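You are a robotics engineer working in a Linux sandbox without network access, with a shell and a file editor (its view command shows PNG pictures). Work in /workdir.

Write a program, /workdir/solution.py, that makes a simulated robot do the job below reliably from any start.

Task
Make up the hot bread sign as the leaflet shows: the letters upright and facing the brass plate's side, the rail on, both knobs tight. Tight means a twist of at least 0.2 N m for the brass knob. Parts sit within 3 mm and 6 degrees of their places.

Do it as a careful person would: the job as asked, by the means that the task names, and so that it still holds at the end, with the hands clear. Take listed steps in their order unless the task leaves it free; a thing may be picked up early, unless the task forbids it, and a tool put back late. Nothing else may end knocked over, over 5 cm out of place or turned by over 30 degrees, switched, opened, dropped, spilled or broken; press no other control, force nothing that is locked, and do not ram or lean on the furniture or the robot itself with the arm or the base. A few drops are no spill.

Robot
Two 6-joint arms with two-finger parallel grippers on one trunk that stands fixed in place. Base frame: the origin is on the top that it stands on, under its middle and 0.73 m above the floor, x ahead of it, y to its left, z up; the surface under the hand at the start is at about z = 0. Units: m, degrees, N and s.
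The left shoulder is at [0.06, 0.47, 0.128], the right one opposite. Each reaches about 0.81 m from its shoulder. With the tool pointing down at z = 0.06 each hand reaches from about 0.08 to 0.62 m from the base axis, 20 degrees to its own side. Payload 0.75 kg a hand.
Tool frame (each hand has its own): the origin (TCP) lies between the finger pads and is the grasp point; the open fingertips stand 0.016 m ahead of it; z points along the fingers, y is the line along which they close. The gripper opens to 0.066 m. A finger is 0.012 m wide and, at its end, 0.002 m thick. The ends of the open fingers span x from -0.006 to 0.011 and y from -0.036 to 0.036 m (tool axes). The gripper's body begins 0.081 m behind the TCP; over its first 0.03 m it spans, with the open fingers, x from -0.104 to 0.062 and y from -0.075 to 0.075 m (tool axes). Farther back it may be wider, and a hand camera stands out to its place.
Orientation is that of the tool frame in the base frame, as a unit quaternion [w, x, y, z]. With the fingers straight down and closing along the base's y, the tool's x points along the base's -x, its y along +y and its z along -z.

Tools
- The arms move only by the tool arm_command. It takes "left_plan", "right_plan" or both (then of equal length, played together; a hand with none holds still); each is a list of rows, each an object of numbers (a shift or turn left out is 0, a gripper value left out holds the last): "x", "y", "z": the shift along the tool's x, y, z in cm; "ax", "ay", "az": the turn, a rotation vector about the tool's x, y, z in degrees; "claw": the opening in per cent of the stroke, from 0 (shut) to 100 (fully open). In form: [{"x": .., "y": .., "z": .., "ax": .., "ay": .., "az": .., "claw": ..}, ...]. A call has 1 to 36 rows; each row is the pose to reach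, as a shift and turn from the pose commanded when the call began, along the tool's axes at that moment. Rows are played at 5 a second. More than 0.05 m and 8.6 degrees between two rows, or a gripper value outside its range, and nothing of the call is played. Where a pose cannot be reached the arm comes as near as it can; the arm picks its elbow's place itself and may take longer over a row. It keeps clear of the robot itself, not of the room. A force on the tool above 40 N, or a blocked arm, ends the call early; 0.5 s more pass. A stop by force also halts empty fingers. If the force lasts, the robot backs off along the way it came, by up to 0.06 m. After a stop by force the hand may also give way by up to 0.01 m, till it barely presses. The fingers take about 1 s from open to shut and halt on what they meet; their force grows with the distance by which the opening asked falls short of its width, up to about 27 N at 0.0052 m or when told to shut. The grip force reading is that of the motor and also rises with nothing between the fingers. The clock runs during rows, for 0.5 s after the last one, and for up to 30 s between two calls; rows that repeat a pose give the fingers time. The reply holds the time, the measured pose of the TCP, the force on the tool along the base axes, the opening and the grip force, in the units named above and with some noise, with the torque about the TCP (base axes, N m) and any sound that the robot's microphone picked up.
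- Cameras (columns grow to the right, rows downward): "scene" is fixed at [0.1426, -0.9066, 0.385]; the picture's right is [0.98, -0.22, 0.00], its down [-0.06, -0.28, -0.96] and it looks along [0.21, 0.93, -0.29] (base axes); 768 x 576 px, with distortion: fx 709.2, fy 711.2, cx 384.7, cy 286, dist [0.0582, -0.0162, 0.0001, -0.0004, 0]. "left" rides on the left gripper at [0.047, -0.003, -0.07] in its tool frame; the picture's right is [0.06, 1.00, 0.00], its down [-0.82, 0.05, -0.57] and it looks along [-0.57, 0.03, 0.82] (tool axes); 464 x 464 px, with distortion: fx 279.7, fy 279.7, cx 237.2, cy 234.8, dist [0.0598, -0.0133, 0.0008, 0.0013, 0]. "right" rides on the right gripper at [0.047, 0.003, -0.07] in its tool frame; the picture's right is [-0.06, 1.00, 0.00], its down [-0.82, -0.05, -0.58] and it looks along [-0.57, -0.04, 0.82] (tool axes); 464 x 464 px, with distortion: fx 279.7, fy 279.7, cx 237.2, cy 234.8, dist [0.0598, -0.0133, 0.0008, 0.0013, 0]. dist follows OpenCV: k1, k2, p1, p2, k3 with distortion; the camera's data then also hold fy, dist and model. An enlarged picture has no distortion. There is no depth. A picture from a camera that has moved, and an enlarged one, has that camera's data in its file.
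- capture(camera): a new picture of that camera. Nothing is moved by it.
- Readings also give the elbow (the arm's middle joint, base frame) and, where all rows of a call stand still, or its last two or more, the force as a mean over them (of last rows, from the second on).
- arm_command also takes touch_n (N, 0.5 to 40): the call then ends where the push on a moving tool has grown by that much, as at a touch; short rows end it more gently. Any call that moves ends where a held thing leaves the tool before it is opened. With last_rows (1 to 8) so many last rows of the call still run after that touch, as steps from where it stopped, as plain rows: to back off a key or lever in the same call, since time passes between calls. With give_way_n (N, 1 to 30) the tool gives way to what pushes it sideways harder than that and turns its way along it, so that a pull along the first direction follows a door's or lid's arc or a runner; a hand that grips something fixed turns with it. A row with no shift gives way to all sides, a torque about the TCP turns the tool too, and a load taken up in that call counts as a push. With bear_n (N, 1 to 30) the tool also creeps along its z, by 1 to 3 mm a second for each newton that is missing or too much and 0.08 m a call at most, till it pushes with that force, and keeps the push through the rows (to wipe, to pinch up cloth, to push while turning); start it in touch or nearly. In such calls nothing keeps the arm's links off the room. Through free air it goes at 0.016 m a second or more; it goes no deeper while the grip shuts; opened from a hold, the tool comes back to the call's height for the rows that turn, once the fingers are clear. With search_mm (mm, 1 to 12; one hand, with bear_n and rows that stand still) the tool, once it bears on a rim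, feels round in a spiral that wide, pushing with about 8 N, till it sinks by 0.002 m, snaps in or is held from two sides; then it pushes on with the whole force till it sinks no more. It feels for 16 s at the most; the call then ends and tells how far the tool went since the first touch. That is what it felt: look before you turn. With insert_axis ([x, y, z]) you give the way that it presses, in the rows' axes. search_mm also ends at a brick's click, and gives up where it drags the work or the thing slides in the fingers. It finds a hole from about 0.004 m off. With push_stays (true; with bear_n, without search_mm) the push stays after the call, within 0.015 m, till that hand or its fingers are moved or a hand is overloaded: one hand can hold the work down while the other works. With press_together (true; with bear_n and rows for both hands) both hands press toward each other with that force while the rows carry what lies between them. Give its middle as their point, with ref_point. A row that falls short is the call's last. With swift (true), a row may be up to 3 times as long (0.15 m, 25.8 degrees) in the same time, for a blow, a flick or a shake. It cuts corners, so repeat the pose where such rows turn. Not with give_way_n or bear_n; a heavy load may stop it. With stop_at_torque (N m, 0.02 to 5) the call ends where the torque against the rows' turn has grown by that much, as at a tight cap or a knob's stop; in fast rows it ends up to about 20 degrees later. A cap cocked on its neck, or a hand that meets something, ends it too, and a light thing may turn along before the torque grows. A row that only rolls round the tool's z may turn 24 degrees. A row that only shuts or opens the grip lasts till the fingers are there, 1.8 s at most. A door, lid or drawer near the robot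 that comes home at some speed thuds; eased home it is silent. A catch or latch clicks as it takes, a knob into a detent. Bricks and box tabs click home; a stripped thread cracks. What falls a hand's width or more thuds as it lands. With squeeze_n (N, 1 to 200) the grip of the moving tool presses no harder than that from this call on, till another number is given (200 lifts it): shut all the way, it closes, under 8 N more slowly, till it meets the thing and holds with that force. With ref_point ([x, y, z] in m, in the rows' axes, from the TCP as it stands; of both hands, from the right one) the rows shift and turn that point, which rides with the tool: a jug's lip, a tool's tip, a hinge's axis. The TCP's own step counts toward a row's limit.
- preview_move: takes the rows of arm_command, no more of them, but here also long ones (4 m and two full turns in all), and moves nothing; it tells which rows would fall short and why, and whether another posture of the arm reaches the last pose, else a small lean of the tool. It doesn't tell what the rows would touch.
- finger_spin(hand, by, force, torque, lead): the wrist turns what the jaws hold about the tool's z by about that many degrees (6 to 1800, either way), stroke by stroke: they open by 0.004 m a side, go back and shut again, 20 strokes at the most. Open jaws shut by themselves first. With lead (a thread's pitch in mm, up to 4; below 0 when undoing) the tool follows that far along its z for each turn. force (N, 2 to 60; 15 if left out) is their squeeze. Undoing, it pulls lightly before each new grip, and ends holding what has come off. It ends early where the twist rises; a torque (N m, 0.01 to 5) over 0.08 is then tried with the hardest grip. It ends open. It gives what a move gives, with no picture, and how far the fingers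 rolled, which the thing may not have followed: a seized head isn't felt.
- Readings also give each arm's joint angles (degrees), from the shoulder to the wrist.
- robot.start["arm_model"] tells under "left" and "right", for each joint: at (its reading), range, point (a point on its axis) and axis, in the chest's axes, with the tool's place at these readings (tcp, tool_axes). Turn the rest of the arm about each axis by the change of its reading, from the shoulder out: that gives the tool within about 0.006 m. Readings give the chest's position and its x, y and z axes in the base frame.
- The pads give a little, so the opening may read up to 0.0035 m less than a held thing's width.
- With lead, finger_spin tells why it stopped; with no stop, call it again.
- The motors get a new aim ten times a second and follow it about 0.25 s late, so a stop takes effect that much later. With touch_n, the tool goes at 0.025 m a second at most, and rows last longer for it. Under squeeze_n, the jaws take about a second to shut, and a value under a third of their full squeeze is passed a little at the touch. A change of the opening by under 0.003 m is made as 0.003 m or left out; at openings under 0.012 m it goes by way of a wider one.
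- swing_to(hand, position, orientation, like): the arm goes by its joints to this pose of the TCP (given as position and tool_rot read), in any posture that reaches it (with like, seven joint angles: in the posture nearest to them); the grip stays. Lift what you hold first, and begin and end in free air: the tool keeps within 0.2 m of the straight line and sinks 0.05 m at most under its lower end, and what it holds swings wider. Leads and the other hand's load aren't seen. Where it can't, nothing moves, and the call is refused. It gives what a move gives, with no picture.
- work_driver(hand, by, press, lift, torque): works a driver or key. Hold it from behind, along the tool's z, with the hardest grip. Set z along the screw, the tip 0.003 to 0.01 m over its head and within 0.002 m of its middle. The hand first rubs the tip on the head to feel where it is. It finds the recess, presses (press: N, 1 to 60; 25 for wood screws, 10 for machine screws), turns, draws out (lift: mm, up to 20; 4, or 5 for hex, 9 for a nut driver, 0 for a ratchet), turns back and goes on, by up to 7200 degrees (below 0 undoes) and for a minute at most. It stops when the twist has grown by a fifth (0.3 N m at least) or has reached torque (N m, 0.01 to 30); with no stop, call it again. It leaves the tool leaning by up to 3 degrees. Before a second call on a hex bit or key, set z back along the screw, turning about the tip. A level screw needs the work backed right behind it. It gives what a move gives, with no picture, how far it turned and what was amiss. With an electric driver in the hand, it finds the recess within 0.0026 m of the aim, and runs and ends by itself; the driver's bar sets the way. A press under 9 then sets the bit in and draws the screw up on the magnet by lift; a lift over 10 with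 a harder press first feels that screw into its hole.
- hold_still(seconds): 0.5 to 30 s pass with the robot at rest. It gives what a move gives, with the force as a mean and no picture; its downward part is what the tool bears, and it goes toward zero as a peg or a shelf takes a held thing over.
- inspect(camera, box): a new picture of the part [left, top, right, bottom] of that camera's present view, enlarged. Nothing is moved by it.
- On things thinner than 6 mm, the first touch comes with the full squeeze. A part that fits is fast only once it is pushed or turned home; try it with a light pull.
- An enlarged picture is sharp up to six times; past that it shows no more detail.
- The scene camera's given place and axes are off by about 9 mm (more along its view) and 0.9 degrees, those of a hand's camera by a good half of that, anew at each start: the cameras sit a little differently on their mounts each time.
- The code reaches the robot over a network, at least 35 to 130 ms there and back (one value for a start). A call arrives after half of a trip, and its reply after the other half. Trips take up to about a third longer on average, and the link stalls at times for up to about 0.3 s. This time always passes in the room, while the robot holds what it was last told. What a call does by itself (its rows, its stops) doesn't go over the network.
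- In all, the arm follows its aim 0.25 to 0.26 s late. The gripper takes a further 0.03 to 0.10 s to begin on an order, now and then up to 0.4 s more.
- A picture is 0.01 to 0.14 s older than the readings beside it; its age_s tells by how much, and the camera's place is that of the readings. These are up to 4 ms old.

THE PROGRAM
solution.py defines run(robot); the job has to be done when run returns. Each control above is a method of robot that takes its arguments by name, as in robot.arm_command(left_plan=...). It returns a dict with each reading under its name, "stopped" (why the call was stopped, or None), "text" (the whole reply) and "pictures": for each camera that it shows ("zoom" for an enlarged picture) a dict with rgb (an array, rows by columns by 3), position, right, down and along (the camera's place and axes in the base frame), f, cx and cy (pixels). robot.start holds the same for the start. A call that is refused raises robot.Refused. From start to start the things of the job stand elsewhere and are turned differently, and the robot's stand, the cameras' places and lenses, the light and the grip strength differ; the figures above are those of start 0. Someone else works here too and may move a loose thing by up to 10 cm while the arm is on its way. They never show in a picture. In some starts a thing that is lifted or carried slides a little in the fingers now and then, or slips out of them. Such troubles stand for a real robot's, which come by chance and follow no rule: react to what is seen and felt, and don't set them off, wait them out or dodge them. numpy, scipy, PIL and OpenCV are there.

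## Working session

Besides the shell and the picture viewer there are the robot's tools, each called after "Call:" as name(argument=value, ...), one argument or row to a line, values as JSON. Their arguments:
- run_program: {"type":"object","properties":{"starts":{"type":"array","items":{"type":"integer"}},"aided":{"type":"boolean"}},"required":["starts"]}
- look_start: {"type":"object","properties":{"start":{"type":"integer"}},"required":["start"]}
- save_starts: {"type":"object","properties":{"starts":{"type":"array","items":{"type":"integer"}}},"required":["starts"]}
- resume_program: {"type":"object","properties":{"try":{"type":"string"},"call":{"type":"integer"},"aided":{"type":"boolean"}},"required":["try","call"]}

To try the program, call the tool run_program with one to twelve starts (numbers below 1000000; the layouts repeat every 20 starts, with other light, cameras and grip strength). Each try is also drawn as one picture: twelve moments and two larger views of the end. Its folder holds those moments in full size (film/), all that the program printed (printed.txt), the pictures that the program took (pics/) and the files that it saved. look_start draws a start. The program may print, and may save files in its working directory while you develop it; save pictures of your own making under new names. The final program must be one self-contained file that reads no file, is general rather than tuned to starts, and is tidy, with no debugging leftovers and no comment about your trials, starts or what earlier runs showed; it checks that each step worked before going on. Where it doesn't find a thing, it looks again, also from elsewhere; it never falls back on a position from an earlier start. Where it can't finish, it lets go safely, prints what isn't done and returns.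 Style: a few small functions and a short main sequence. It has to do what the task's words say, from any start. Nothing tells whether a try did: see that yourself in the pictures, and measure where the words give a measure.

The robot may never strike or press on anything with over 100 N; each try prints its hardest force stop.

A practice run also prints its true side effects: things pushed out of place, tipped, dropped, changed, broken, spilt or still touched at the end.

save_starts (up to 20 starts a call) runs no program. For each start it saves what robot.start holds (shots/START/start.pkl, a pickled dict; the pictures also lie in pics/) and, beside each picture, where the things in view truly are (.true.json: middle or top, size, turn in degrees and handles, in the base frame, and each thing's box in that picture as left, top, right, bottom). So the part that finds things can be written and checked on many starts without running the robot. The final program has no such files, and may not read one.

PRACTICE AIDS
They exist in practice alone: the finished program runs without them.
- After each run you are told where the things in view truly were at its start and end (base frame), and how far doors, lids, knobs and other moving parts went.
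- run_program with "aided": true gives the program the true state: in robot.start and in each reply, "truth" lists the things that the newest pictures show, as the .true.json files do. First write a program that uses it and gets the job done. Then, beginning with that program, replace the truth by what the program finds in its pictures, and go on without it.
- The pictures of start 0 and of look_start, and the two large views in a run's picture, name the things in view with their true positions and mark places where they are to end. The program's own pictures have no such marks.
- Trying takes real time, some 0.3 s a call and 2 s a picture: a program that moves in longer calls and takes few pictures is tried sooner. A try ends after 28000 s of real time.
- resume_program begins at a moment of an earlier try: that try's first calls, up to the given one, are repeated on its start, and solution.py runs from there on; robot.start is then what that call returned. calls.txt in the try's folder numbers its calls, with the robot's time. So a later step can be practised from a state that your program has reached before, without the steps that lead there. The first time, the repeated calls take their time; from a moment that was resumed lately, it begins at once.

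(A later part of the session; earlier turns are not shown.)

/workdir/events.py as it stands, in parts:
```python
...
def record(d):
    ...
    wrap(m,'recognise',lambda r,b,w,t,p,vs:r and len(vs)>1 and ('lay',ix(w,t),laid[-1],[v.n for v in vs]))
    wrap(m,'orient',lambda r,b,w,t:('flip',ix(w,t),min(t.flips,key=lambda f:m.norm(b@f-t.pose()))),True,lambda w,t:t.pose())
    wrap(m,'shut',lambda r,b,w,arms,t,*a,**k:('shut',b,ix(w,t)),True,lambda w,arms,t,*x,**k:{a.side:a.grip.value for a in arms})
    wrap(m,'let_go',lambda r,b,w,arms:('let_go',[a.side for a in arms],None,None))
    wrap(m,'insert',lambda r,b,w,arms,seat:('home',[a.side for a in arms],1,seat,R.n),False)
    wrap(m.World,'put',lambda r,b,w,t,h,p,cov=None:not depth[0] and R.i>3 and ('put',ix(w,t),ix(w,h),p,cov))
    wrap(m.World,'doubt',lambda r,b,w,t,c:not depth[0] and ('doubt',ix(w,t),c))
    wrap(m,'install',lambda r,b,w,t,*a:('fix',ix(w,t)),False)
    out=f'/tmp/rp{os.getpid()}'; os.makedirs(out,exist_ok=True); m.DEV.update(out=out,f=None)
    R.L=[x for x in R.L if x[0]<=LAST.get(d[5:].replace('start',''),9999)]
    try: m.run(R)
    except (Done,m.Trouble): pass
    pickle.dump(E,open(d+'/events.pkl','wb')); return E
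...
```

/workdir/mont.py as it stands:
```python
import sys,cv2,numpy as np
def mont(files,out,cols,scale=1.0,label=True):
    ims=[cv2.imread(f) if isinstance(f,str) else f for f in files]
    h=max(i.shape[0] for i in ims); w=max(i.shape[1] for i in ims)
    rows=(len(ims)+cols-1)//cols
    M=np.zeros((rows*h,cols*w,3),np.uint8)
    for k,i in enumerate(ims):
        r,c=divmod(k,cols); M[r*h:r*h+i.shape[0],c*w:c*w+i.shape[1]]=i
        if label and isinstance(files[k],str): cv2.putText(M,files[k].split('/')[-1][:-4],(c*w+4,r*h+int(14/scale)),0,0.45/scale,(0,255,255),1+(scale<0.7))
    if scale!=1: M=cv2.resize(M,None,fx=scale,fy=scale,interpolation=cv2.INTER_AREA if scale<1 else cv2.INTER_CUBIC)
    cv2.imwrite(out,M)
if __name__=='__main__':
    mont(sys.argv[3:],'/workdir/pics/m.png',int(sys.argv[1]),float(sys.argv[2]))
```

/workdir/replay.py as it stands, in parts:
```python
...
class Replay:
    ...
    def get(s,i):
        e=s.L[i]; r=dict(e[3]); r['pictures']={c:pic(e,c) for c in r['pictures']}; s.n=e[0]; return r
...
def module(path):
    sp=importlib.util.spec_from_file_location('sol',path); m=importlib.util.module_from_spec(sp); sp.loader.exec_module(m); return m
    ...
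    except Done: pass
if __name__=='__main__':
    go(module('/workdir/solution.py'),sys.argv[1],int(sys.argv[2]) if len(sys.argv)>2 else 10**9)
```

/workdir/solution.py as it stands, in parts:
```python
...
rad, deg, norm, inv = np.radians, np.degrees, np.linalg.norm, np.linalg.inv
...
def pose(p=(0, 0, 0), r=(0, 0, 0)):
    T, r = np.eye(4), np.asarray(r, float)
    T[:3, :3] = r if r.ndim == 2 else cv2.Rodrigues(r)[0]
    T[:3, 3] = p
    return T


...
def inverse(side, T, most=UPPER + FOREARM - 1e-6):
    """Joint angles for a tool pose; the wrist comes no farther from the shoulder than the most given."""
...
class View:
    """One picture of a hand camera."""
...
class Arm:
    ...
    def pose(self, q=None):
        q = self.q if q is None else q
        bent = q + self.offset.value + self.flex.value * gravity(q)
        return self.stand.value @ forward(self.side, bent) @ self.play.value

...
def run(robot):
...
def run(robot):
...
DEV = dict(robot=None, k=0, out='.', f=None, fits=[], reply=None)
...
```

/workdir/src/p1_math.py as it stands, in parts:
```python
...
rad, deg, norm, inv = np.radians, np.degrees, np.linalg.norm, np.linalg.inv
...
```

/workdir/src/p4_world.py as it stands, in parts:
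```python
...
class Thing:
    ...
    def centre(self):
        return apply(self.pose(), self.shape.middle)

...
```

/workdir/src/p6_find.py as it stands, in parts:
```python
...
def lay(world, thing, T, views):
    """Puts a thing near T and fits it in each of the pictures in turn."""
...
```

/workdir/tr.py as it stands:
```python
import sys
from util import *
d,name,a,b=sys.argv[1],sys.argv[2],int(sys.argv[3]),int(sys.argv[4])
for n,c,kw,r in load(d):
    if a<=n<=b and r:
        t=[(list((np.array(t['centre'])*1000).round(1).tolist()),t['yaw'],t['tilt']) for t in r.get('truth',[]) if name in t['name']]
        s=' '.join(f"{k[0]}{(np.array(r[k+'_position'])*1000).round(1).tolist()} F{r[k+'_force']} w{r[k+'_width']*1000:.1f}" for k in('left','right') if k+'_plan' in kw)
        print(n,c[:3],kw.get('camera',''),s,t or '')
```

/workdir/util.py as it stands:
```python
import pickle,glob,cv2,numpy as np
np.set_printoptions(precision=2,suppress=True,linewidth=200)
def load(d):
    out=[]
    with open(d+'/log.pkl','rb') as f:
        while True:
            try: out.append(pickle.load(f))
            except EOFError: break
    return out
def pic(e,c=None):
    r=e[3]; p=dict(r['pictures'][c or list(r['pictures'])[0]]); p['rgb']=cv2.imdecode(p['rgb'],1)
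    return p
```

View /workdir/pics/m.png

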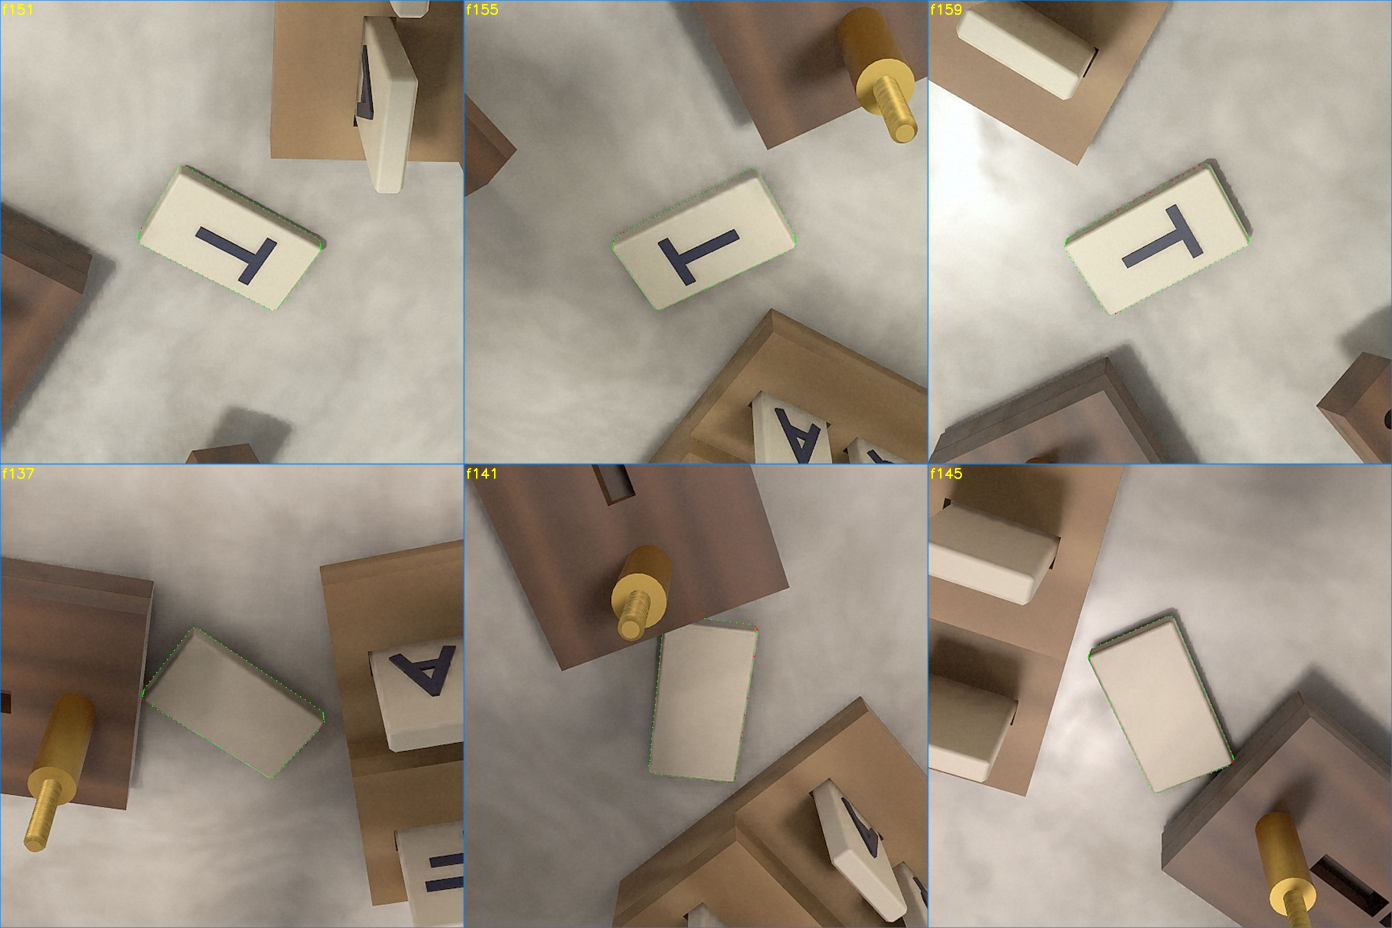

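```bash
cd /workdir && python tr.py runs/023_start123 knob 746 756 | cut -c1-250; python tr.py runs/021_start115 knob 515 524 | cut -c1-250;  python tr.py runs/021_start114 knob 953 962 | cut -c1-250; grep -h "^95[0-9]" runs/021_start114/dev.txt | cut -c1-200; cat runs/024_start115/printed.txt runs/025_start115/printed.txt | head -30
```

```text
746 arm  l[405.2, 537.7, 16.9] F[3.1, 0.6, 9.8] w37.6 [([401.0, 536.0, 13.0], -167.0, 0), ([224.0, -90.0, 98.0], -120.0, 0)]
747 arm  l[405.4, 536.4, 17.2] F[-2.3, -2.3, 0.0] w24.6 [([402.0, 534.0, 13.0], -166.0, 0), ([224.0, -90.0, 98.0], -120.0, 0)]
748 arm  l[405.1, 535.1, 41.1] F[0.8, 0.5, -11.4] w24.6 [([401.0, 533.0, 37.0], -166.0, 0), ([224.0, -90.0, 98.0], -120.0, 0)]
749 arm  l[404.8, 534.3, 75.5] F[0.3, 0.5, -11.1] w24.6 [([401.0, 532.0, 71.0], -166.0, 0), ([224.0, -90.0, 98.0], -120.0, 0)]
750 cap left  [([401.0, 532.0, 72.0], -166.0, 0), ([224.0, -90.0, 98.0], -120.0, 0)]
751 arm  l[404.1, 532.0, 192.5] F[-2.1, 0.0, -1.6] w0.0 [([457.0, 236.0, 14.0], -167.0, 98), ([224.0, -90.0, 98.0], -120.0, 0)]
752 swi   [([456.0, 238.0, 13.0], -167.0, 90), ([224.0, -90.0, 98.0], -120.0, 0)]
753 swi   [([456.0, 238.0, 13.0], -167.0, 90), ([224.0, -90.0, 98.0], -120.0, 0)]
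754 arm  l[404.0, 532.3, 192.5] F[0.0, -0.9, -0.9] w38.0 [([456.0, 238.0, 13.0], -167.0, 90), ([224.0, -90.0, 98.0], -120.0, 0)]
755 arm  r[266.7, -494.1, 301.4] F[-3.2, -0.9, -7.0] w47.7 [([456.0, 238.0, 13.0], -167.0, 90), ([224.0, -90.0, 98.0], -120.0, 0)]
756 arm  l[403.4, 532.5, 240.6] F[-1.6, -0.6, -7.7] w38.0 r[265.4, -493.4, 352.0] F[-8.3, 0.2, -12.4] w47.7 [([456.0, 238.0, 13.0], -167.0, 90), ([224.0, -90.0, 98.0], -120.0, 0)]
515 arm  r[469.6, -347.7, 21.1] F[2.8, 0.5, -0.6] w24.3 [([547.0, 297.0, 13.0], -4.0, 0), ([470.0, -347.0, 13.0], -40.0, 0)]
516 arm  r[470.2, -347.5, 46.4] F[-0.3, -0.8, -11.0] w24.3 [([547.0, 297.0, 13.0], -4.0, 0), ([471.0, -347.0, 38.0], -40.0, 0)]
517 arm  r[470.6, -347.2, 81.4] F[0.2, -0.1, -10.2] w24.3 [([547.0, 297.0, 13.0], -4.0, 0), ([471.0, -347.0, 73.0], -40.0, 0)]
518 cap right  [([547.0, 297.0, 13.0], -4.0, 0), ([471.0, -347.0, 73.0], -40.0, 0)]
519 arm  r[470.9, -347.7, 172.1] F[7.6, 2.7, 5.1] w0.0 [([547.0, 297.0, 13.0], -4.0, 0), ([725.0, -274.0, 13.0], 119.0, 90)]
520 swi   [([547.0, 297.0, 13.0], -4.0, 0), ([783.0, -301.0, -170.0], -114.0, 69)]
521 arm  l[253.5, 480.8, 299.9] F[-5.3, -1.7, -5.0] w48.5 [([547.0, 297.0, 13.0], -4.0, 0), ([669.0, 508.0, -714.0], -33.0, 47)]
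522 arm  r[470.5, -348.1, 172.1] F[4.2, 0.8, 1.5] w38.0 [([547.0, 297.0, 13.0], -4.0, 0), ([657.0, 461.0, -717.0], 3.0, 151)]
523 arm  l[255.6, 481.6, 349.0] F[-7.7, -0.8, -11.9] w48.5 r[470.2, -348.4, 223.0] F[-9.1, -2.5, -9.5] w38.0 [([547.0, 297.0, 13.0], -4.0, 0), ([657.0, 461.0, -717.0], 3.0, 151)]
524 arm  r[248.0, -491.6, 298.5] F[10.2, -1.1, 7.4] w38.0 [([547.0, 297.0, 13.0], -4.0, 0), ([657.0, 461.0, -717.0], 3.0, 151)]
953 arm  l[151.7, 9.5, 22.2] F[0.8, -6.8, 1.0] w24.5 [([144.0, -1.0, 13.0], 14.0, 1), ([265.0, -176.0, 98.0], 155.0, 0)]
954 arm  l[154.1, 9.9, 48.8] F[-0.2, 3.6, -10.3] w24.5 [([147.0, -1.0, 40.0], 14.0, 1), ([265.0, -176.0, 98.0], 155.0, 0)]
955 arm  l[156.9, 10.0, 85.3] F[-1.4, 2.8, -8.7] w25.4 [([150.0, -1.0, 53.0], 15.0, 0), ([265.0, -176.0, 98.0], 155.0, 0)]
956 cap left  [([150.0, -1.0, 14.0], 14.0, 6), ([265.0, -176.0, 98.0], 155.0, 0)]
957 arm  l[157.0, 10.0, 91.6] F[2.5, -10.2, 2.8] w0.0 [([101.0, -2.0, 13.0], -19.0, 153), ([265.0, -176.0, 98.0], 155.0, 0)]
958 swi   [([101.0, -3.0, 13.0], -18.0, 151), ([265.0, -176.0, 98.0], 155.0, 0)]
959 arm  l[157.4, 9.1, 91.6] F[2.3, -9.3, 1.2] w38.0 [([101.0, -3.0, 13.0], -18.0, 151), ([265.0, -176.0, 98.0], 155.0, 0)]
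960 arm  r[255.2, -490.2, 297.1] F[-0.5, -0.2, 6.9] w48.2 [([101.0, -3.0, 13.0], -18.0, 151), ([265.0, -176.0, 98.0], 155.0, 0)]
961 arm  l[155.5, 10.1, 141.9] F[-1.7, 2.0, -9.3] w38.0 r[257.9, -489.8, 340.9] F[-8.2, 1.7, -11.8] w48.2 [([101.0, -3.0, 13.0], -18.0, 151), ([265.0, -176.0, 98.0], 155.0, 0)]
962 arm  l[155.5, 10.3, 194.0] F[-2.8, 11.0, -8.8] w38.0 [([101.0, -3.0, 13.0], -18.0, 151), ([265.0, -176.0, 98.0], 155.0, 0)]
952 settle 5 [array([-0.44, 0.69, 0.26])]
956 l MISSES knob 0.02/37 0.66/62 -> [-2.1 0. 21.3] [180. 0. 180.]
957 REPLY {'stopped': 'stopped in row 1 (left hand): the held thing left the tool; the commanded pose is now the measured one', 'stopped in row 1 (left hand)': 'the held thing left the tool; the comma
958 TROUBLE the arm fell short: stopped in row 1 (left hand): the held thing left the tool; the commanded pose is now the measured one
958 let go at [21.4 -129. 69.5] [0. -1.2 -24.9] [(0.0, [2.0, -10.0, -0.2])]
hold q [0.0, 0.0, 0.0, 0.0, 0.0, 0.0] F [0.46, 0.45, 0.58] P [0.0, 0.0, 0.0] sd [0.0, 0.0, 0.0] 1.5
zero1 q [0.0, 0.0, 0.0, 0.0, 0.0, 0.0] F [0.46, 0.51, 0.72] P [0.0, 0.0, 0.0] sd [0.0, 0.0, 0.0] 0.7
zero8 q [0.0, 0.0, 0.0, 0.0, 0.0, 0.0] F [0.57, 0.43, 0.35] P [0.0, 0.0, 0.02] sd [0.0, 0.0, 0.05] 2.1
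tiny1 q [0.0, 0.0, 0.01, 0.0, 0.0, 0.0] F [0.59, 0.59, 0.44] P [0.02, 0.02, 0.02] sd [0.04, 0.05, 0.03] 0.7
tiny8 q [0.0, 0.02, 0.02, 0.01, 0.03, 0.0] F [0.42, 0.56, 0.45] P [0.0, 0.0, 0.02] sd [0.0, 0.0, 0.05] 2.1
down1 q [0.03, 0.04, 0.12, 0.05, 0.07, 0.03] F [0.59, 0.57, 0.44] P [0.16, 0.17, 0.63] sd [0.3, 0.22, 0.6] 1.5
down6 q [0.03, 0.03, 0.06, 0.04, 0.06, 0.02] F [0.5, 0.34, 0.47] P [0.11, 0.07, 0.31] sd [0.1, 0.06, 0.35] 2.5
down1+5 q [0.05, 0.03, 0.09, 0.05, 0.06, 0.05] F [0.57, 0.34, 0.45] P [0.15, 0.17, 0.38] sd [0.16, 0.25, 0.48] 2.5
down touch q [0.02, 0.03, 0.06, 0.02, 0.04, 0.02] F [0.49, 0.61, 0.56] P [0.13, 0.13, 0.4] sd [0.11, 0.12, 0.42] 1.9
swing q [0.0, 0.0, 0.0, 0.0, 0.0, 0.0] F [0.62, 0.39, 0.52] P [0.0, 0.0, 0.0] sd [0.0, 0.0, 0.0] 0.7
swing down q [0.02, 0.03, 0.04, 0.03, 0.04, 0.02] F [0.67, 0.66, 0.34] P [0.1, 0.1, 0.18] sd [0.11, 0.14, 0.2] 1.6
1 q [0.11, 0.14, 0.21, 0.13, 0.18, 0.12] mean [-0.21, -0.08, -0.24, -0.2, 0.35, -0.19] P [0.45, 0.41, 0.49] sd [0.51, 0.49, 0.5]
6 q [0.05, 0.13, 0.16, 0.06, 0.13, 0.11] mean [-0.14, 0.16, -0.43, -0.23, 0.36, -0.12] P [0.33, 0.42, 0.39] sd [0.33, 0.5, 0.4]
1+5 q [0.05, 0.13, 0.12, 0.14, 0.09, 0.07] mean [-0.17, 0.11, -0.5, -0.17, 0.44, -0.09] P [0.4, 0.68, 0.41] sd [0.56, 0.63, 0.48]
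taper q [0.03, 0.08, 0.14, 0.08, 0.14, 0.07] mean [-0.26, 0.27, -0.73, -0.12, 0.42, -0.25] P [0.26, 0.41, 0.44] sd [0.26, 0.4, 0.4]
1,zero q [0.08, 0.15, 0.17, 0.1, 0.15, 0.13] mean [-0.25, 0.35, -0.86, -0.13, 0.58, -0.23] P [0.34, 0.66, 0.25] sd [0.42, 0.83, 0.46]
1,.3 q [0.09, 0.08, 0.11, 0.09, 0.13, 0.1] mean [-0.26, 0.4, -0.89, -0.12, 0.56, -0.22] P [0.37, 0.31, 0.34] sd [0.33, 0.51, 0.61]
1,.1 q [0.08, 0.09, 0.14, 0.14, 0.15, 0.13] mean [-0.22, 0.5, -0.86, -0.21, 0.45, -0.09] P [0.5, 0.37, 0.52] sd [0.66, 0.49, 0.67]
swing q [0.08, 0.09, 0.1, 0.1, 0.13, 0.09] mean [-0.17, -0.05, -0.19, -0.2, 0.28, -0.18] P [0.29, 0.23, 0.18] sd [0.27, 0.19, 0.16]
touch q [0.08, 0.13, 0.15, 0.09, 0.16, 0.13] mean [-0.1, 0.06, -0.23, -0.24, 0.26, -0.1] P [0.51, 0.41, 0.35] sd [0.55, 0.54, 0.5]
walk q [0.03, 0.08, 0.11, 0.05, 0.1, 0.09] mean [-0.14, 0.08, -0.38, -0.19, 0.3, -0.13] P [0.32, 0.27, 0.31] sd [0.37, 0.36, 0.32]
```

```bash
cd /workdir && awk '$1>=442 && $1<=461' runs/028_start131/dev.txt | cut -c1-330; python - <<'E'
from util import *
L=load('runs/028_start131')
for e in L:
    if 450<=e[0]<=461 and e[3] and e[1]!='capture': print(e[0],e[1],[k for k in e[2] if 'plan' in k or k=='hand'], e[3]['left_joint angles'],e[3]['right_joint angles'], e[3]['left_force'],e[3]['right_force'], [l for l in e[3]['text'].split('\n') if not l.startswith(('left_','right_','chest','t:'))][:2])
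E
awk '$1>=341 && $1<=374' runs/028_start132/dev.txt | cut -c1-330
```

```text
442 recognise knob 3 True 0.80/87 0.64/78 0.63/92 [102.6 180.8 26.1] [179.3 1.1 128.2]
442 MEET knob [102.6 180.8 26.1] [179.3 1.1 128.2] {'left': ('[0. 2.3 2.6] [0. -30. 90.]', array([-52., 6., 10., -61., 37., -104.])), 'right': ('[3.7 0. 25. ] [180. 0. 180.]', array([46., 8., 29., 122., 55., -48.]))} [290. 0. 235.] [90. 0. 0.] 0.2
445 l sees knob 0.82/104 0.79/104 d[-0.4 0.1 0.4] [-0. -0. 0.1] -> [102.6 180.8 25.9] [179.3 1.1 128.2]
447 l sees knob 0.73/108 0.72/108 d[-0.4 -0.3 -0.5] [0.2 -0. 0.2] -> [102.5 180.8 26.1] [179.4 1.1 128. ]
448 settle 1 [array([0.52, -0.16, 0.27])]
451 l sees knob 0.89/83 d[0. -0.2 -0.7] [2. 0. 0.] -> [-3.8 -0. -2.1] [-28. 0. -90.]
456 REPLY {'left hand out of reach, approached as far as the arm can': 'row 2 (row 2: joint 5 at its end (1 is at the shoulder); short by 0.015 m and 0.0 degrees)'}
457 TROUBLE the arm fell short: None
459 REPLY {'left hand out of reach, approached as far as the arm can': 'row 1 (row 1: joint 5 at its end (1 is at the shoulder); short by 0.008 m and 1.0 degrees)'}
461 TROUBLE the arm fell short: None
461 TROUBLE too many setbacks
461 END real 623 cpu 68
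450 arm_command ['left_plan'] [54.2, -10.7, 0.0, 136.8, 35.6, 56.9, -107.3] [-4.8, -27.9, 0.0, 103.0, -2.2, 105.1, -5.5] [-0.6, -3.6, -11.9] [-4.6, -1.0, -8.6] ["left joints allow a turn about the tool's z of: [60.0, -280.0]"]
452 arm_command ['left_plan'] [54.3, -20.3, 0.0, 122.4, 29.7, 76.8, -93.3] [-4.8, -27.9, 0.0, 103.0, -2.2, 105.1, -5.5] [2.5, -1.5, -8.9] [-4.7, -0.7, -8.7] ["left joints allow a turn about the tool's z of: [80.0, -260.0]"]
453 arm_command ['left_plan'] [66.2, 28.7, 0.0, 59.9, -6.0, 114.6, 131.4] [-4.8, -27.9, 0.0, 103.0, -2.2, 105.1, -5.5] [-7.6, 19.9, -7.7] [-4.3, -1.8, -7.9] ["left joints allow a turn about the tool's z of: [300.0, -40.0]"]
454 arm_command ['left_plan'] [67.4, 33.7, 0.0, 52.7, -10.0, 119.5, 156.4] [-4.8, -27.9, 0.0, 103.0, -2.2, 105.1, -5.5] [-8.1, 22.9, -7.5] [-5.3, -0.5, -8.7] ["left joints allow a turn about the tool's z of: [330.0, -10.0]"]
455 swing_to ['hand'] [67.4, 33.8, 0.0, 52.3, -10.0, 119.8, 156.6] [-4.8, -27.9, 0.0, 103.0, -2.2, 105.1, -5.5] [2.0, -3.7, 0.5] [-4.4, -0.7, -7.6] []
456 arm_command ['left_plan'] [67.4, 39.6, 0.0, 40.9, -10.6, 125.5, 155.6] [-4.8, -27.9, 0.0, 103.0, -2.2, 105.1, -5.5] [-10.6, 25.7, -9.7] [-4.0, -1.1, -8.4] ['left hand out of reach, approached as far as the arm can: row 2 (row 2: joint 5 at its end (1 is at the shoulder); short by 0.015 m and 0.0 degrees)', "left joints allow a turn about the tool's z of: [330.0, -20.0]"]
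457 swing_to ['hand'] [67.4, 39.7, 0.0, 40.8, -10.6, 125.6, 155.5] [-4.8, -27.9, 0.0, 103.0, -2.2, 105.1, -5.5] [-3.0, 7.0, -4.5] [-4.1, -1.4, -7.9] []
458 arm_command ['right_plan'] [67.4, 39.7, 0.0, 40.8, -10.6, 125.6, 155.5] [-4.8, -27.9, 0.0, 103.0, -2.2, 105.1, -5.5] [-2.6, 5.7, -5.4] [-2.8, 0.1, -6.6] ["right joints allow a turn about the tool's z of: [180.0, -170.0]"]
459 arm_command ['left_plan', 'right_plan'] [67.4, 39.7, 0.0, 40.8, -10.6, 125.7, 155.5] [-4.8, -27.3, 0.0, 100.1, -2.2, 107.2, -5.5] [-6.3, 16.4, -10.1] [-9.0, 0.9, -12.0] ['left hand out of reach, approached as far as the arm can: row 1 (row 1: joint 5 at its end (1 is at the shoulder); short by 0.008 m and 1.0 degrees)', "left joints allow a turn about the tool's z of: [330.0, -20.0]"]
460 swing_to ['hand'] [67.4, 39.7, 0.0, 40.8, -10.6, 125.7, 155.5] [-4.8, -27.3, 0.0, 100.0, -2.2, 107.3, -5.5] [-5.4, 13.0, -8.0] [-8.9, 1.1, -13.3] []
461 swing_to ['hand'] [67.4, 39.7, 0.0, 40.8, -10.6, 125.7, 155.5] [-4.8, -27.3, 0.0, 100.0, -2.2, 107.3, -5.5] [-5.5, 13.7, -9.5] [-3.9, 0.0, -8.0] []
341 recognise knob 3 True 0.61/61 0.59/99 0.86/78 [371.8 -192.8 23.5] [-171.2 24.7 74.1]
341 MEET knob [371.8 -192.8 23.5] [-171.2 24.7 74.1] {'right': ('[0. -3.7 3. ] [0. 0. 90.]', array([49., 11., 25., 124., 52., -48.])), 'left': ('[3.7 0. 25. ] [180. 0. 180.]', array([-47., 8., 30., -123., 55., -41.]))} [290. 0. 235.] [-90. 90. 0.] 0.1
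344 r sees knob 0.94/109 d[-0.3 -0.4 0.3] [0.2 -0. 0. ] -> [371.8 -192.8 23.5] [-171.1 24.6 74. ]
346 r sees knob 0.67/110 0.70/110 d[-0.9 -0.1 -1.1] [0.3 -0.1 -0.2] -> [371.9 -192.8 23.8] [-170.7 24.7 74.3]
351 settle 5 [array([-0.42, -0.14, -3.14])]
354 r sees knob 0.74/78 0.85/84 d[0.1 1.3 -0.6] [6.7 -0.2 -0.1] -> [4.9 -0.1 -2.1] [6.7 -0.2 -90.1]
362 l MISSES knob 0.00/0 -> [4.9 -0.1 -2.1] [6.7 -0.2 -90.1]
362 TROUBLE the knob is no longer where it was
369 recognise base 1 True 0.77/402 [276. -4. 0.] [0. 0. 93.]
374 recognise base 2 True 0.67/473 0.85/473 0.67/473 0.85/473 [278.1 -2.3 -0.1] [0. 0. -88.5]
374 TROUBLE there is no room to put the knob down
374 TROUBLE too many setbacks
374 TROUBLE there is no room to put the knob down
```

```bash
cd /workdir && python - <<'E'
from util import *
import re
for s in (128,129,131,132,133,135,137,138):
    d=f'runs/028_start{s}'; L=[e for e in load(d) if e[3]]
    for l in open(d+'/dev.txt'):
        if 'DROP knob' in l:
            n=int(l.split()[0]); print(s,l.strip()[:45],end=' ')
            for k in (2,4,12):
                e=[e for e in L if e[0]==n+k][0]
                print([(np.round(np.array(t['centre'])*1000).astype(int).tolist(),t['tilt']) for t in e[3].get('truth',[]) if 'knob' in t['name']],end=' | ')
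            print()
E
```

```text
128 259 DROP knob [288.4 -92.3 175.9] [0. 0.1 -0. [([470, 432, 13], 0), ([270, -149, 13], 151)] | [([470, 432, 13], 0), ([270, -149, 13], 151)] | [([470, 432, 13], 0), ([270, -149, 13], 151)] | 
128 393 DROP knob [400.4 400.9 176.3] [0. 0. 0.2] [([373, 419, 13], 180), ([270, -149, 13], 151)] | [([373, 419, 13], 180), ([270, -149, 13], 151)] | [([373, 419, 13], 180), ([270, -149, 13], 151)] | 
129 217 DROP knob [250.3 -244.2 178. ] [0.2 -0.2  [([107, 297, 13], 0), ([506, -794, 13], 90)] | [([107, 297, 13], 0), ([506, -794, 13], 90)] | [([107, 297, 13], 0), ([506, -794, 13], 90)] | 
131 418 DROP knob [107.3 226.2 176.6] [0.1 -0.2 1 [([100, 180, 13], 180), ([357, -248, 13], 0)] | [([100, 180, 13], 180), ([357, -248, 13], 0)] | [([100, 180, 13], 180), ([357, -248, 13], 0)] | 
132 185 DROP knob [279.2 197.4 175. ] [0.3 0.1 1. [([409, 354, 13], 180), ([495, -268, 13], 0)] | [([409, 354, 13], 180), ([495, -268, 13], 0)] | [([409, 354, 13], 180), ([495, -268, 13], 0)] | 
132 321 DROP knob [321.4 -206.4 177.3] [-0. 0.1 0 [([264, 100, 41], 173), ([364, -203, 13], 151)] | [([264, 100, 41], 173), ([364, -203, 13], 151)] | [([264, 100, 41], 173), ([364, -203, 13], 151)] | 
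133 214 DROP knob [351.6 -200.1 175.7] [-0.2 0.4  [([552, 267, 13], 0), ([272, -305, 29], 180)] | [([552, 267, 13], 0), ([272, -305, 29], 180)] | [([552, 267, 13], 0), ([272, -305, 29], 180)] | 
133 358 DROP knob [378.8 195.9 177.9] [0. 0. -0.5 [([283, 276, 30], 147), ([273, -304, 29], 180)] | [([283, 276, 30], 147), ([273, -304, 29], 180)] | [([283, 276, 30], 147), ([273, -304, 29], 180)] | 
135 188 DROP knob [356.8 220.5 164.4] [0.4 0.1 -3 [([357, 219, 13], 0), ([470, -346, 13], 0)] | [([357, 219, 13], 0), ([470, -346, 13], 0)] | [([357, 219, 13], 0), ([470, -346, 13], 0)] | 
135 318 DROP knob [273.5 -212.1 177. ] [-0. -0.2  [([271, 187, 104], 0), ([266, -212, 41], 0)] | [([271, 187, 104], 0), ([266, -212, 41], 0)] | [([271, 187, 104], 0), ([266, -212, 41], 0)] | 
137 237 DROP knob [390.1 -272.2 176.8] [0.3 -0.1  [([513, 404, 13], 0), ([394, -268, 13], 0)] | [([513, 404, 13], 0), ([394, -268, 13], 0)] | [([513, 404, 13], 0), ([394, -268, 13], 0)] | 
137 472 DROP knob [202.9 234.8 175.6] [0.1 0.2 1. [([205, 237, 41], 0)] | [([205, 237, 41], 0)] | [([205, 237, 41], 0), ([226, -159, 104], 0)] | 
138 182 DROP knob [366.6 -182.9 167.6] [-0.2 0. 1 [([538, 304, 13], 0), ([365, -23, 20], 51)] | [([538, 304, 13], 0), ([365, -23, 20], 51)] | [([538, 304, 13], 0), ([365, -23, 20], 51)] | 
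```

```bash
cd /workdir && cat > t_astray.py <<'E'
"""cases of recognise() for astray parts, to be played to the present solution.py"""
from replay import *
def vstate(v,m):
    return dict(v={k:(x.astype(np.uint8) if k=='rgb' else x) for k,x in vars(v).items() if k not in('arm','camera','img')},side=v.arm.side,q=m.inverse(v.arm.side,v.reading@m.inv(v.arm.lens)))
def record(d):
    m=module(d+'/solution.py'); sys.modules['sol']=m; R=Replay(d); C=[]; m.overlay=lambda *a,**k:None; m.print=lambda *a,**k:print(*a,**k) if k else None
    def snap(w):
        r=w.rig.robot; w.rig.robot=None; s=pickle.dumps(w); w.rig.robot=r; return s
    def truth(t):
        T=[x for e in R.L[max(0,R.i-3):R.i+1] for x in e[3].get('truth',[])][::-1]
        name='knob' if t.name=='knob' else 'accented' if t.letter=='Ã' else f'letter {t.letter.lower()} '
        return list({tuple(x['centre']):x for x in T if name in x['name']}.values())
    rec,spot=m.recognise,m.spot
    def recognise(w,t,p,vs):
        if t.astray and len(vs)>1: C.append(dict(kind=len(vs),d=d,n=R.n,w=snap(w),i=w.things.index(t),place=p,views=[vstate(v,m) for v in vs],truth=truth(t)))
        return rec(w,t,p,vs)
    def spot2(w,v,t):
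        if t.astray: C.append(dict(kind=1,d=d,n=R.n,w=snap(w),i=w.things.index(t),views=[vstate(v,m)],truth=truth(t)))
        return spot(w,v,t)
    m.recognise,m.spot=recognise,spot2
    out=f'/tmp/rp{os.getpid()}'; os.makedirs(out,exist_ok=True); m.DEV.update(out=out,f=None)
    try: m.run(R)
    except (Done,Exception) as e: print(d,repr(e),R.n)
    pickle.dump(C,open(d+'/astray.pkl','wb')); return len(C)
def fresh():
    m=module('/workdir/solution.py'); sys.modules['sol']=m; os.makedirs('/tmp/as',exist_ok=True)
    m.DEV.update(out='/tmp/as',f=None,robot=type('R',(),dict(n=0))); return m
def restore(m,c):
    w=pickle.loads(c['w']); V=[]
    for s in c['views']:
        v=m.View.__new__(m.View); vars(v).update(s['v']); v.rgb=v.rgb.astype(np.float32); v.arm=a=w.rig.arms[s['side']=='right']
        v.camera=(lambda a,q:lambda:a.pose(q)@a.lens@a.mount.value)(a,s['q']); V.append(v)
    return w,w.things[c['i']],V
def cases(g,kind): return [c for f in sorted(glob.glob(g+'/astray.pkl')) for c in pickle.load(open(f,'rb')) if c['kind']==kind]
if __name__=='__main__':
    import multiprocessing as mp; cv2.setNumThreads(1)
    with mp.Pool(2) as p: print(p.map(record,sorted(glob.glob(sys.argv[1])),1))
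E
export OMP_NUM_THREADS=1 OPENBLAS_NUM_THREADS=1; time python t_astray.py 'runs/028_*' 2>&1 | tail -20
```

```text
/workdir/runs/028_start128/solution.py:1512: UserWarning: Gimbal lock detected. Setting third angle to zero since it is not possible to uniquely determine all angles.
  if plan := planner(world, part):
/workdir/runs/028_start129/solution.py:1512: UserWarning: Gimbal lock detected. Setting third angle to zero since it is not possible to uniquely determine all angles.
  if plan := planner(world, part):
/workdir/runs/028_start137/solution.py:1512: UserWarning: Gimbal lock detected. Setting third angle to zero since it is not possible to uniquely determine all angles.
  if plan := planner(world, part):
/workdir/runs/028_start138/solution.py:1512: UserWarning: Gimbal lock detected. Setting third angle to zero since it is not possible to uniquely determine all angles.
  if plan := planner(world, part):
runs/028_start129 Done() 537
runs/028_start131 Done() 461
diverged at 223
runs/028_start132 Done() 223
[27, 79, 9, 10, 25, 27, 23, 19]
real	7m50.433s
user	14m33.177s
sys	0m1.071s
```

```bash
cd /workdir && cat > t_ex.py <<'E'
from t_astray import *
import warnings; warnings.simplefilter('ignore')
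m=fresh()
if len(sys.argv)>3: exec(sys.argv[3],vars(m))
def one(c):
    w,t,V=restore(m,c)
    if t.name!=sys.argv[2]: return
    tr=min(c['truth'],key=lambda x:np.linalg.norm(x['centre'][:2]-c['place'][:2,3])) if c['truth'] else None
    if not tr or np.linalg.norm(tr['centre']-c['place'][:3,3])>.045: return
    out=[]; lay=m.lay
    def lay2(w,t,T,vs):
        f=lay(w,t,T,vs); out.append((sum(map(m.evidence,f)),[round(float(x.share),2) for x in f],round(np.degrees(np.arccos(t.pose()[2,2]))),((t.centre()-tr['centre'])*1000).round().astype(int).tolist())); return f
    m.lay=lay2; r=m.recognise(w,t,c['place'],V); m.lay=lay
    out=sorted(out[:-1] if r else out,reverse=True)
    return f"{c['d'][-3:]}:{c['n']} {r} tilt{tr['tilt']} z{tr['centre'][2]} from{((c['place'][:3,3]-tr['centre'])*1000).round().astype(int).tolist()} "+' | '.join(f"{o[0]:.0f} {o[1]} {o[2]}° {o[3]}".replace(', ',',') for o in out[:2])
import multiprocessing as mp; cv2.setNumThreads(1)
with mp.Pool(2) as p:
    for r in p.imap(one,cases(sys.argv[1],3)):
        if r: print(r)
E
export OMP_NUM_THREADS=1 OPENBLAS_NUM_THREADS=1; time python t_ex.py 'runs/028_*' tile;  python t_ex.py 'runs/028_*' knob
```

```text
128:130 False tilt90 z0.005 from[-2, 1, -5] 100 [1.0,0.38,0.58] 87° [-1,1,-8] | 19 [0.78,0.21,0.13] 27° [2,4,-10]
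128:159 True tilt90 z0.005 from[-1, 2, -5] 188 [1.0,0.98,0.92] 90° [-3,2,-2] | 41 [0.71,0.46,0.16] 24° [-18,2,17]
129:474 False tilt122 z0.018 from[9, 2, -13] 59 [0.77,0.54,0.34] 77° [10,2,-17] | 46 [0.74,0.27,0.38] 25° [14,-5,-7]
129:511 True tilt122 z0.018 from[3, 6, -18] 184 [0.98,1.0,0.99] 58° [3,2,0] | 63 [0.81,0.43,0.46] 74° [9,2,-16]
131:349 True tilt90 z0.032 from[0, 12, -32] 164 [1.0,1.0,0.83] 90° [2,0,0] | 31 [0.76,1.0,0.0] 89° [5,-4,-27]
131:388 True tilt90 z0.032 from[2, 0, -31] 147 [1.0,1.0,0.76] 90° [2,0,0] | 36 [0.74,0.45,0.29] 26° [16,-14,-4]
132:139 False tilt90 z0.033 from[12, -9, -12] 10 [0.54,0.26,0.21] 6° [15,-3,-9] | 8 [0.68,0.35,0.06] 92° [-9,-26,52]
132:170 False tilt90 z0.033 from[5, -11, -3] 6 [0.47,0.28,0.17] 15° [1,-11,16] | 1 [0.45,0.29,0.17] 9° [-26,-24,67]
133:145 True tilt90 z0.005 from[1, -1, -5] 188 [1.0,0.99,1.0] 91° [0,-2,0] | 29 [0.71,0.26,0.23] 82° [2,-1,0]
133:184 True tilt90 z0.005 from[1, -2, -5] 182 [1.0,1.0,0.98] 91° [0,-2,-2] | 53 [0.86,0.31,0.32] 96° [-6,4,16]
133:298 True tilt1 z0.029 from[7, 12, -29] 204 [1.0,0.99,0.99] 1° [-1,0,-1] | 103 [0.67,0.6,0.73] 1° [6,2,1]
137:178 True tilt0 z0.057 from[-3, -2, -31] 181 [1.0,0.98,0.99] 0° [-2,-2,0] | 74 [0.93,0.51,0.53] 89° [11,-7,-12]
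137:323 False tilt90 z0.033 from[2, -7, -33] 120 [1.0,0.99,0.98] 90° [-3,-2,0] | 40 [0.91,0.22,0.34] 60° [3,-7,-10]
137:358 True tilt90 z0.033 from[-3, -2, -29] 126 [1.0,0.99,1.0] 90° [-3,-3,-1] | 58 [0.97,0.32,0.47] 79° [2,-9,-11]
138:135 False tilt90 z0.005 from[7, 6, -5] 47 [0.62,0.39,0.39] 68° [6,-11,10] | 44 [0.58,0.48,0.28] 7° [5,-11,16]
138:166 False tilt90 z0.005 from[8, 7, -5] 49 [0.77,0.45,0.18] 13° [27,1,-19] | 49 [0.6,0.5,0.3] 11° [7,-9,18]
138:318 False tilt100 z0.021 from[1, 20, -21] 50 [0.57,0.45,0.38] 2° [8,24,-10] | 44 [0.64,0.37,0.35] 38° [-2,9,7]
138:349 False tilt100 z0.021 from[8, 12, -21] 25 [0.45,0.36,0.34] 3° [-2,12,14] | 16 [0.5,0.27,0.29] 91° [-9,14,-1]
128:279 True tilt151 z0.013 from[-2, 2, -13] 144 [0.87,0.66,0.73] 151° [-1,2,1] | 138 [0.9,0.69,0.75] 152° [-2,2,2]
128:310 True tilt151 z0.013 from[-2, 1, -13] 144 [0.85,0.69,0.74] 151° [-1,2,1] | 139 [0.87,0.75,0.75] 151° [-1,2,0]
128:413 True tilt180 z0.013 from[-4, 1, -13] 173 [0.79,0.91,0.79] 178° [-5,2,0] | 169 [0.86,0.88,0.8] 179° [-4,2,-1]
128:442 True tilt180 z0.013 from[-4, 2, -13] 176 [0.82,0.88,0.83] 178° [-5,2,0] | 169 [0.82,0.82,0.83] 179° [-5,2,1]
131:442 True tilt180 z0.013 from[3, -1, -13] 175 [0.85,0.83,0.85] 179° [3,1,0] | 167 [0.87,0.72,0.85] 178° [3,1,0]
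132:205 True tilt180 z0.013 from[-3, 4, -13] 179 [0.9,0.91,0.79] 178° [-4,7,1] | 176 [0.89,0.9,0.75] 179° [-4,6,0]
133:234 True tilt180 z0.029 from[-3, 0, -16] 129 [0.76,0.88,0.69] 179° [-2,-2,-1] | 128 [0.91,0.86,0.74] 178° [-1,-2,0]
133:265 True tilt180 z0.029 from[-2, -2, -14] 140 [0.88,0.88,0.81] 178° [-2,-2,-1] | 131 [0.8,0.9,0.78] 178° [-1,-2,-1]
133:378 False tilt147 z0.03 from[1, -1, -16] 111 [0.75,0.86,0.61] 151° [1,-1,-2] | 50 [0.29,0.71,0.71] 35° [0,-1,2]
133:409 False tilt147 z0.03 from[0, -2, -16] 107 [0.74,0.88,0.58] 151° [1,-1,-2] | 71 [0.88,0.75,0.78] 33° [1,-3,-5]
135:208 True tilt0 z0.013 from[8, 2, -13] 108 [0.84,0.64,0.74] 5° [8,1,2] | 99 [0.72,0.52,0.59] 169° [7,3,4]
135:360 True tilt0 z0.041 from[8, 2, -19] 100 [0.85,0.74,0.73] 4° [6,1,0] | 97 [0.55,0.64,0.64] 179° [6,1,1]
137:257 True tilt0 z0.013 from[1, -2, -13] 122 [0.94,0.73,0.72] 1° [-4,-3,-2] | 98 [0.61,0.63,0.56] 176° [-3,-3,0]
137:492 True tilt0 z0.041 from[-2, -3, -16] 133 [0.93,0.8,0.88] 6° [-2,-2,1] | 117 [0.72,0.65,0.63] 175° [-2,-2,2]
real	0m37.666s
user	1m10.529s
sys	0m0.412s
```

```bash
cd /workdir && python - <<'E'
import cv2,numpy as np
from mont import mont
ims=[]
for d,ns in (('135',(200,204,208)),('137',(249,253,257)),('128',(271,275,279)),('131',(430,438,442))):
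    for n in ns:
        im=cv2.imread(f'runs/028_start{d}/f{n}.jpg')
        if im is None: print(d,n); continue
        g=(im[...,1].astype(int)-im[...,2]>80)&(im[...,1].astype(int)-im[...,0]>80); y,x=[int(np.clip(np.median(v),110,818)) for v in np.nonzero(g)]
        ims.append(cv2.resize(im[y-110:y+110,x-110:x+110],(350,350),interpolation=cv2.INTER_CUBIC))
mont(ims,'pics/m.png',4)
E
```

```text
131 438[ WARN:0@0.115] global loadsave.cpp:275 findDecoder imread_('runs/028_start131/f438.jpg'): can't open/read file: check file path/integrity
```

View /workdir/pics/m.png

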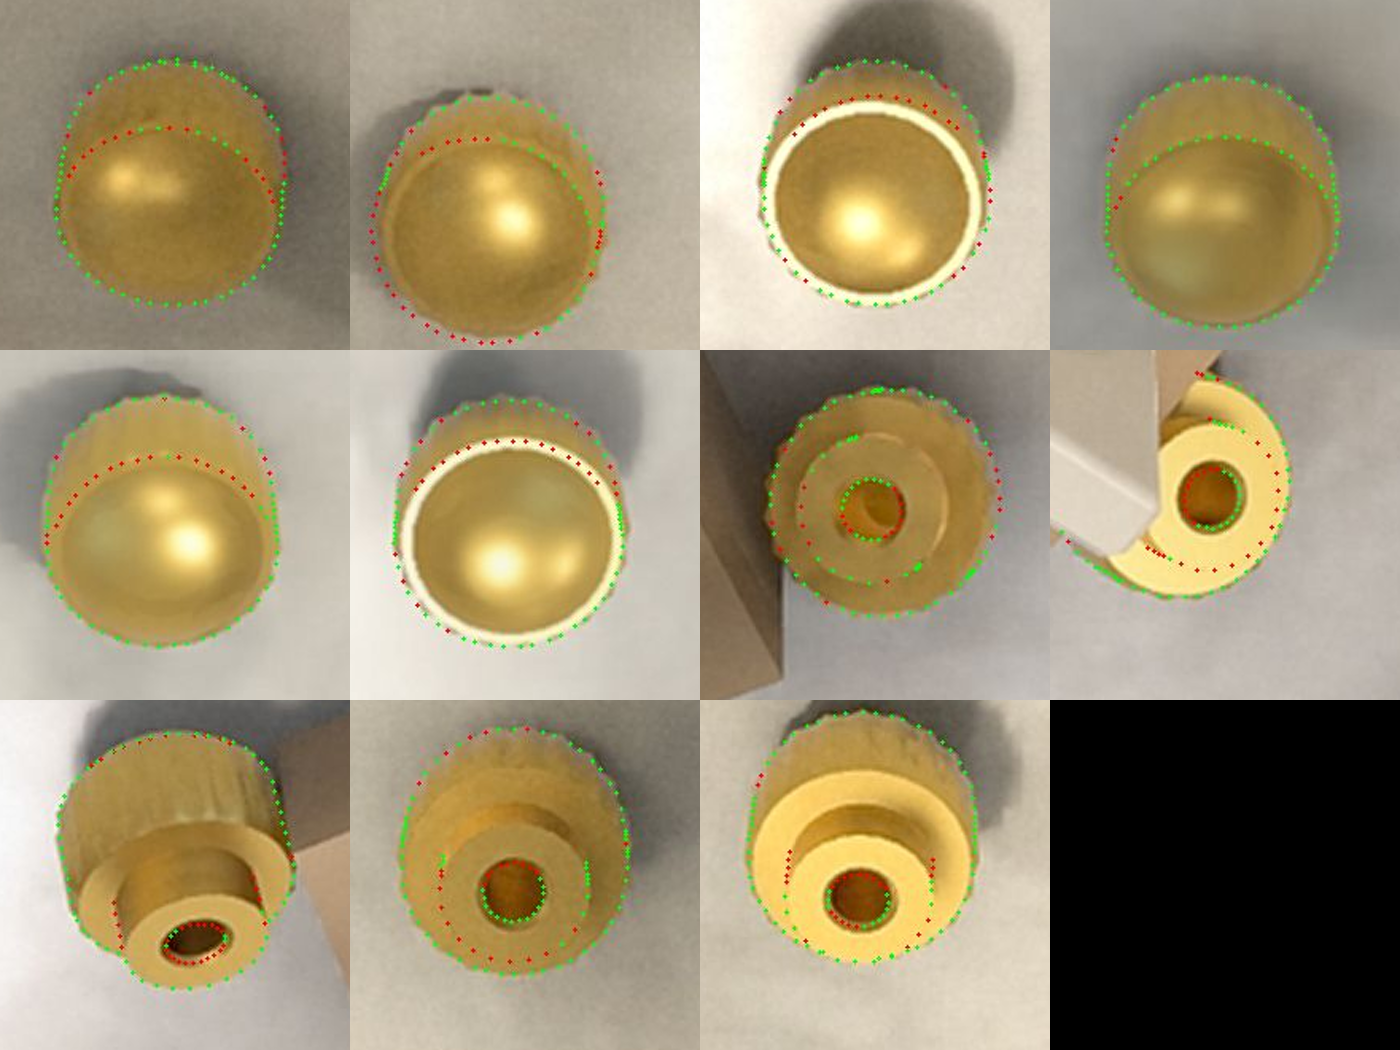

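```bash
cd /workdir && python - <<'E'
from util import *
from mont import mont
ims=[]
for d,ns in (('138',(127,131,135)),('132',(131,135,139)),('128',(122,126,130)),('138',(310,314,318))):
    L={e[0]:e for e in load(f'runs/028_start{d}') if e[3]}
    for n in ns: ims.append(cv2.resize(pic(L[n])['rgb'][...,::-1],(300,300),interpolation=cv2.INTER_AREA))
mont(ims,'pics/m.png',3)
E
```

```text
(no output)
```

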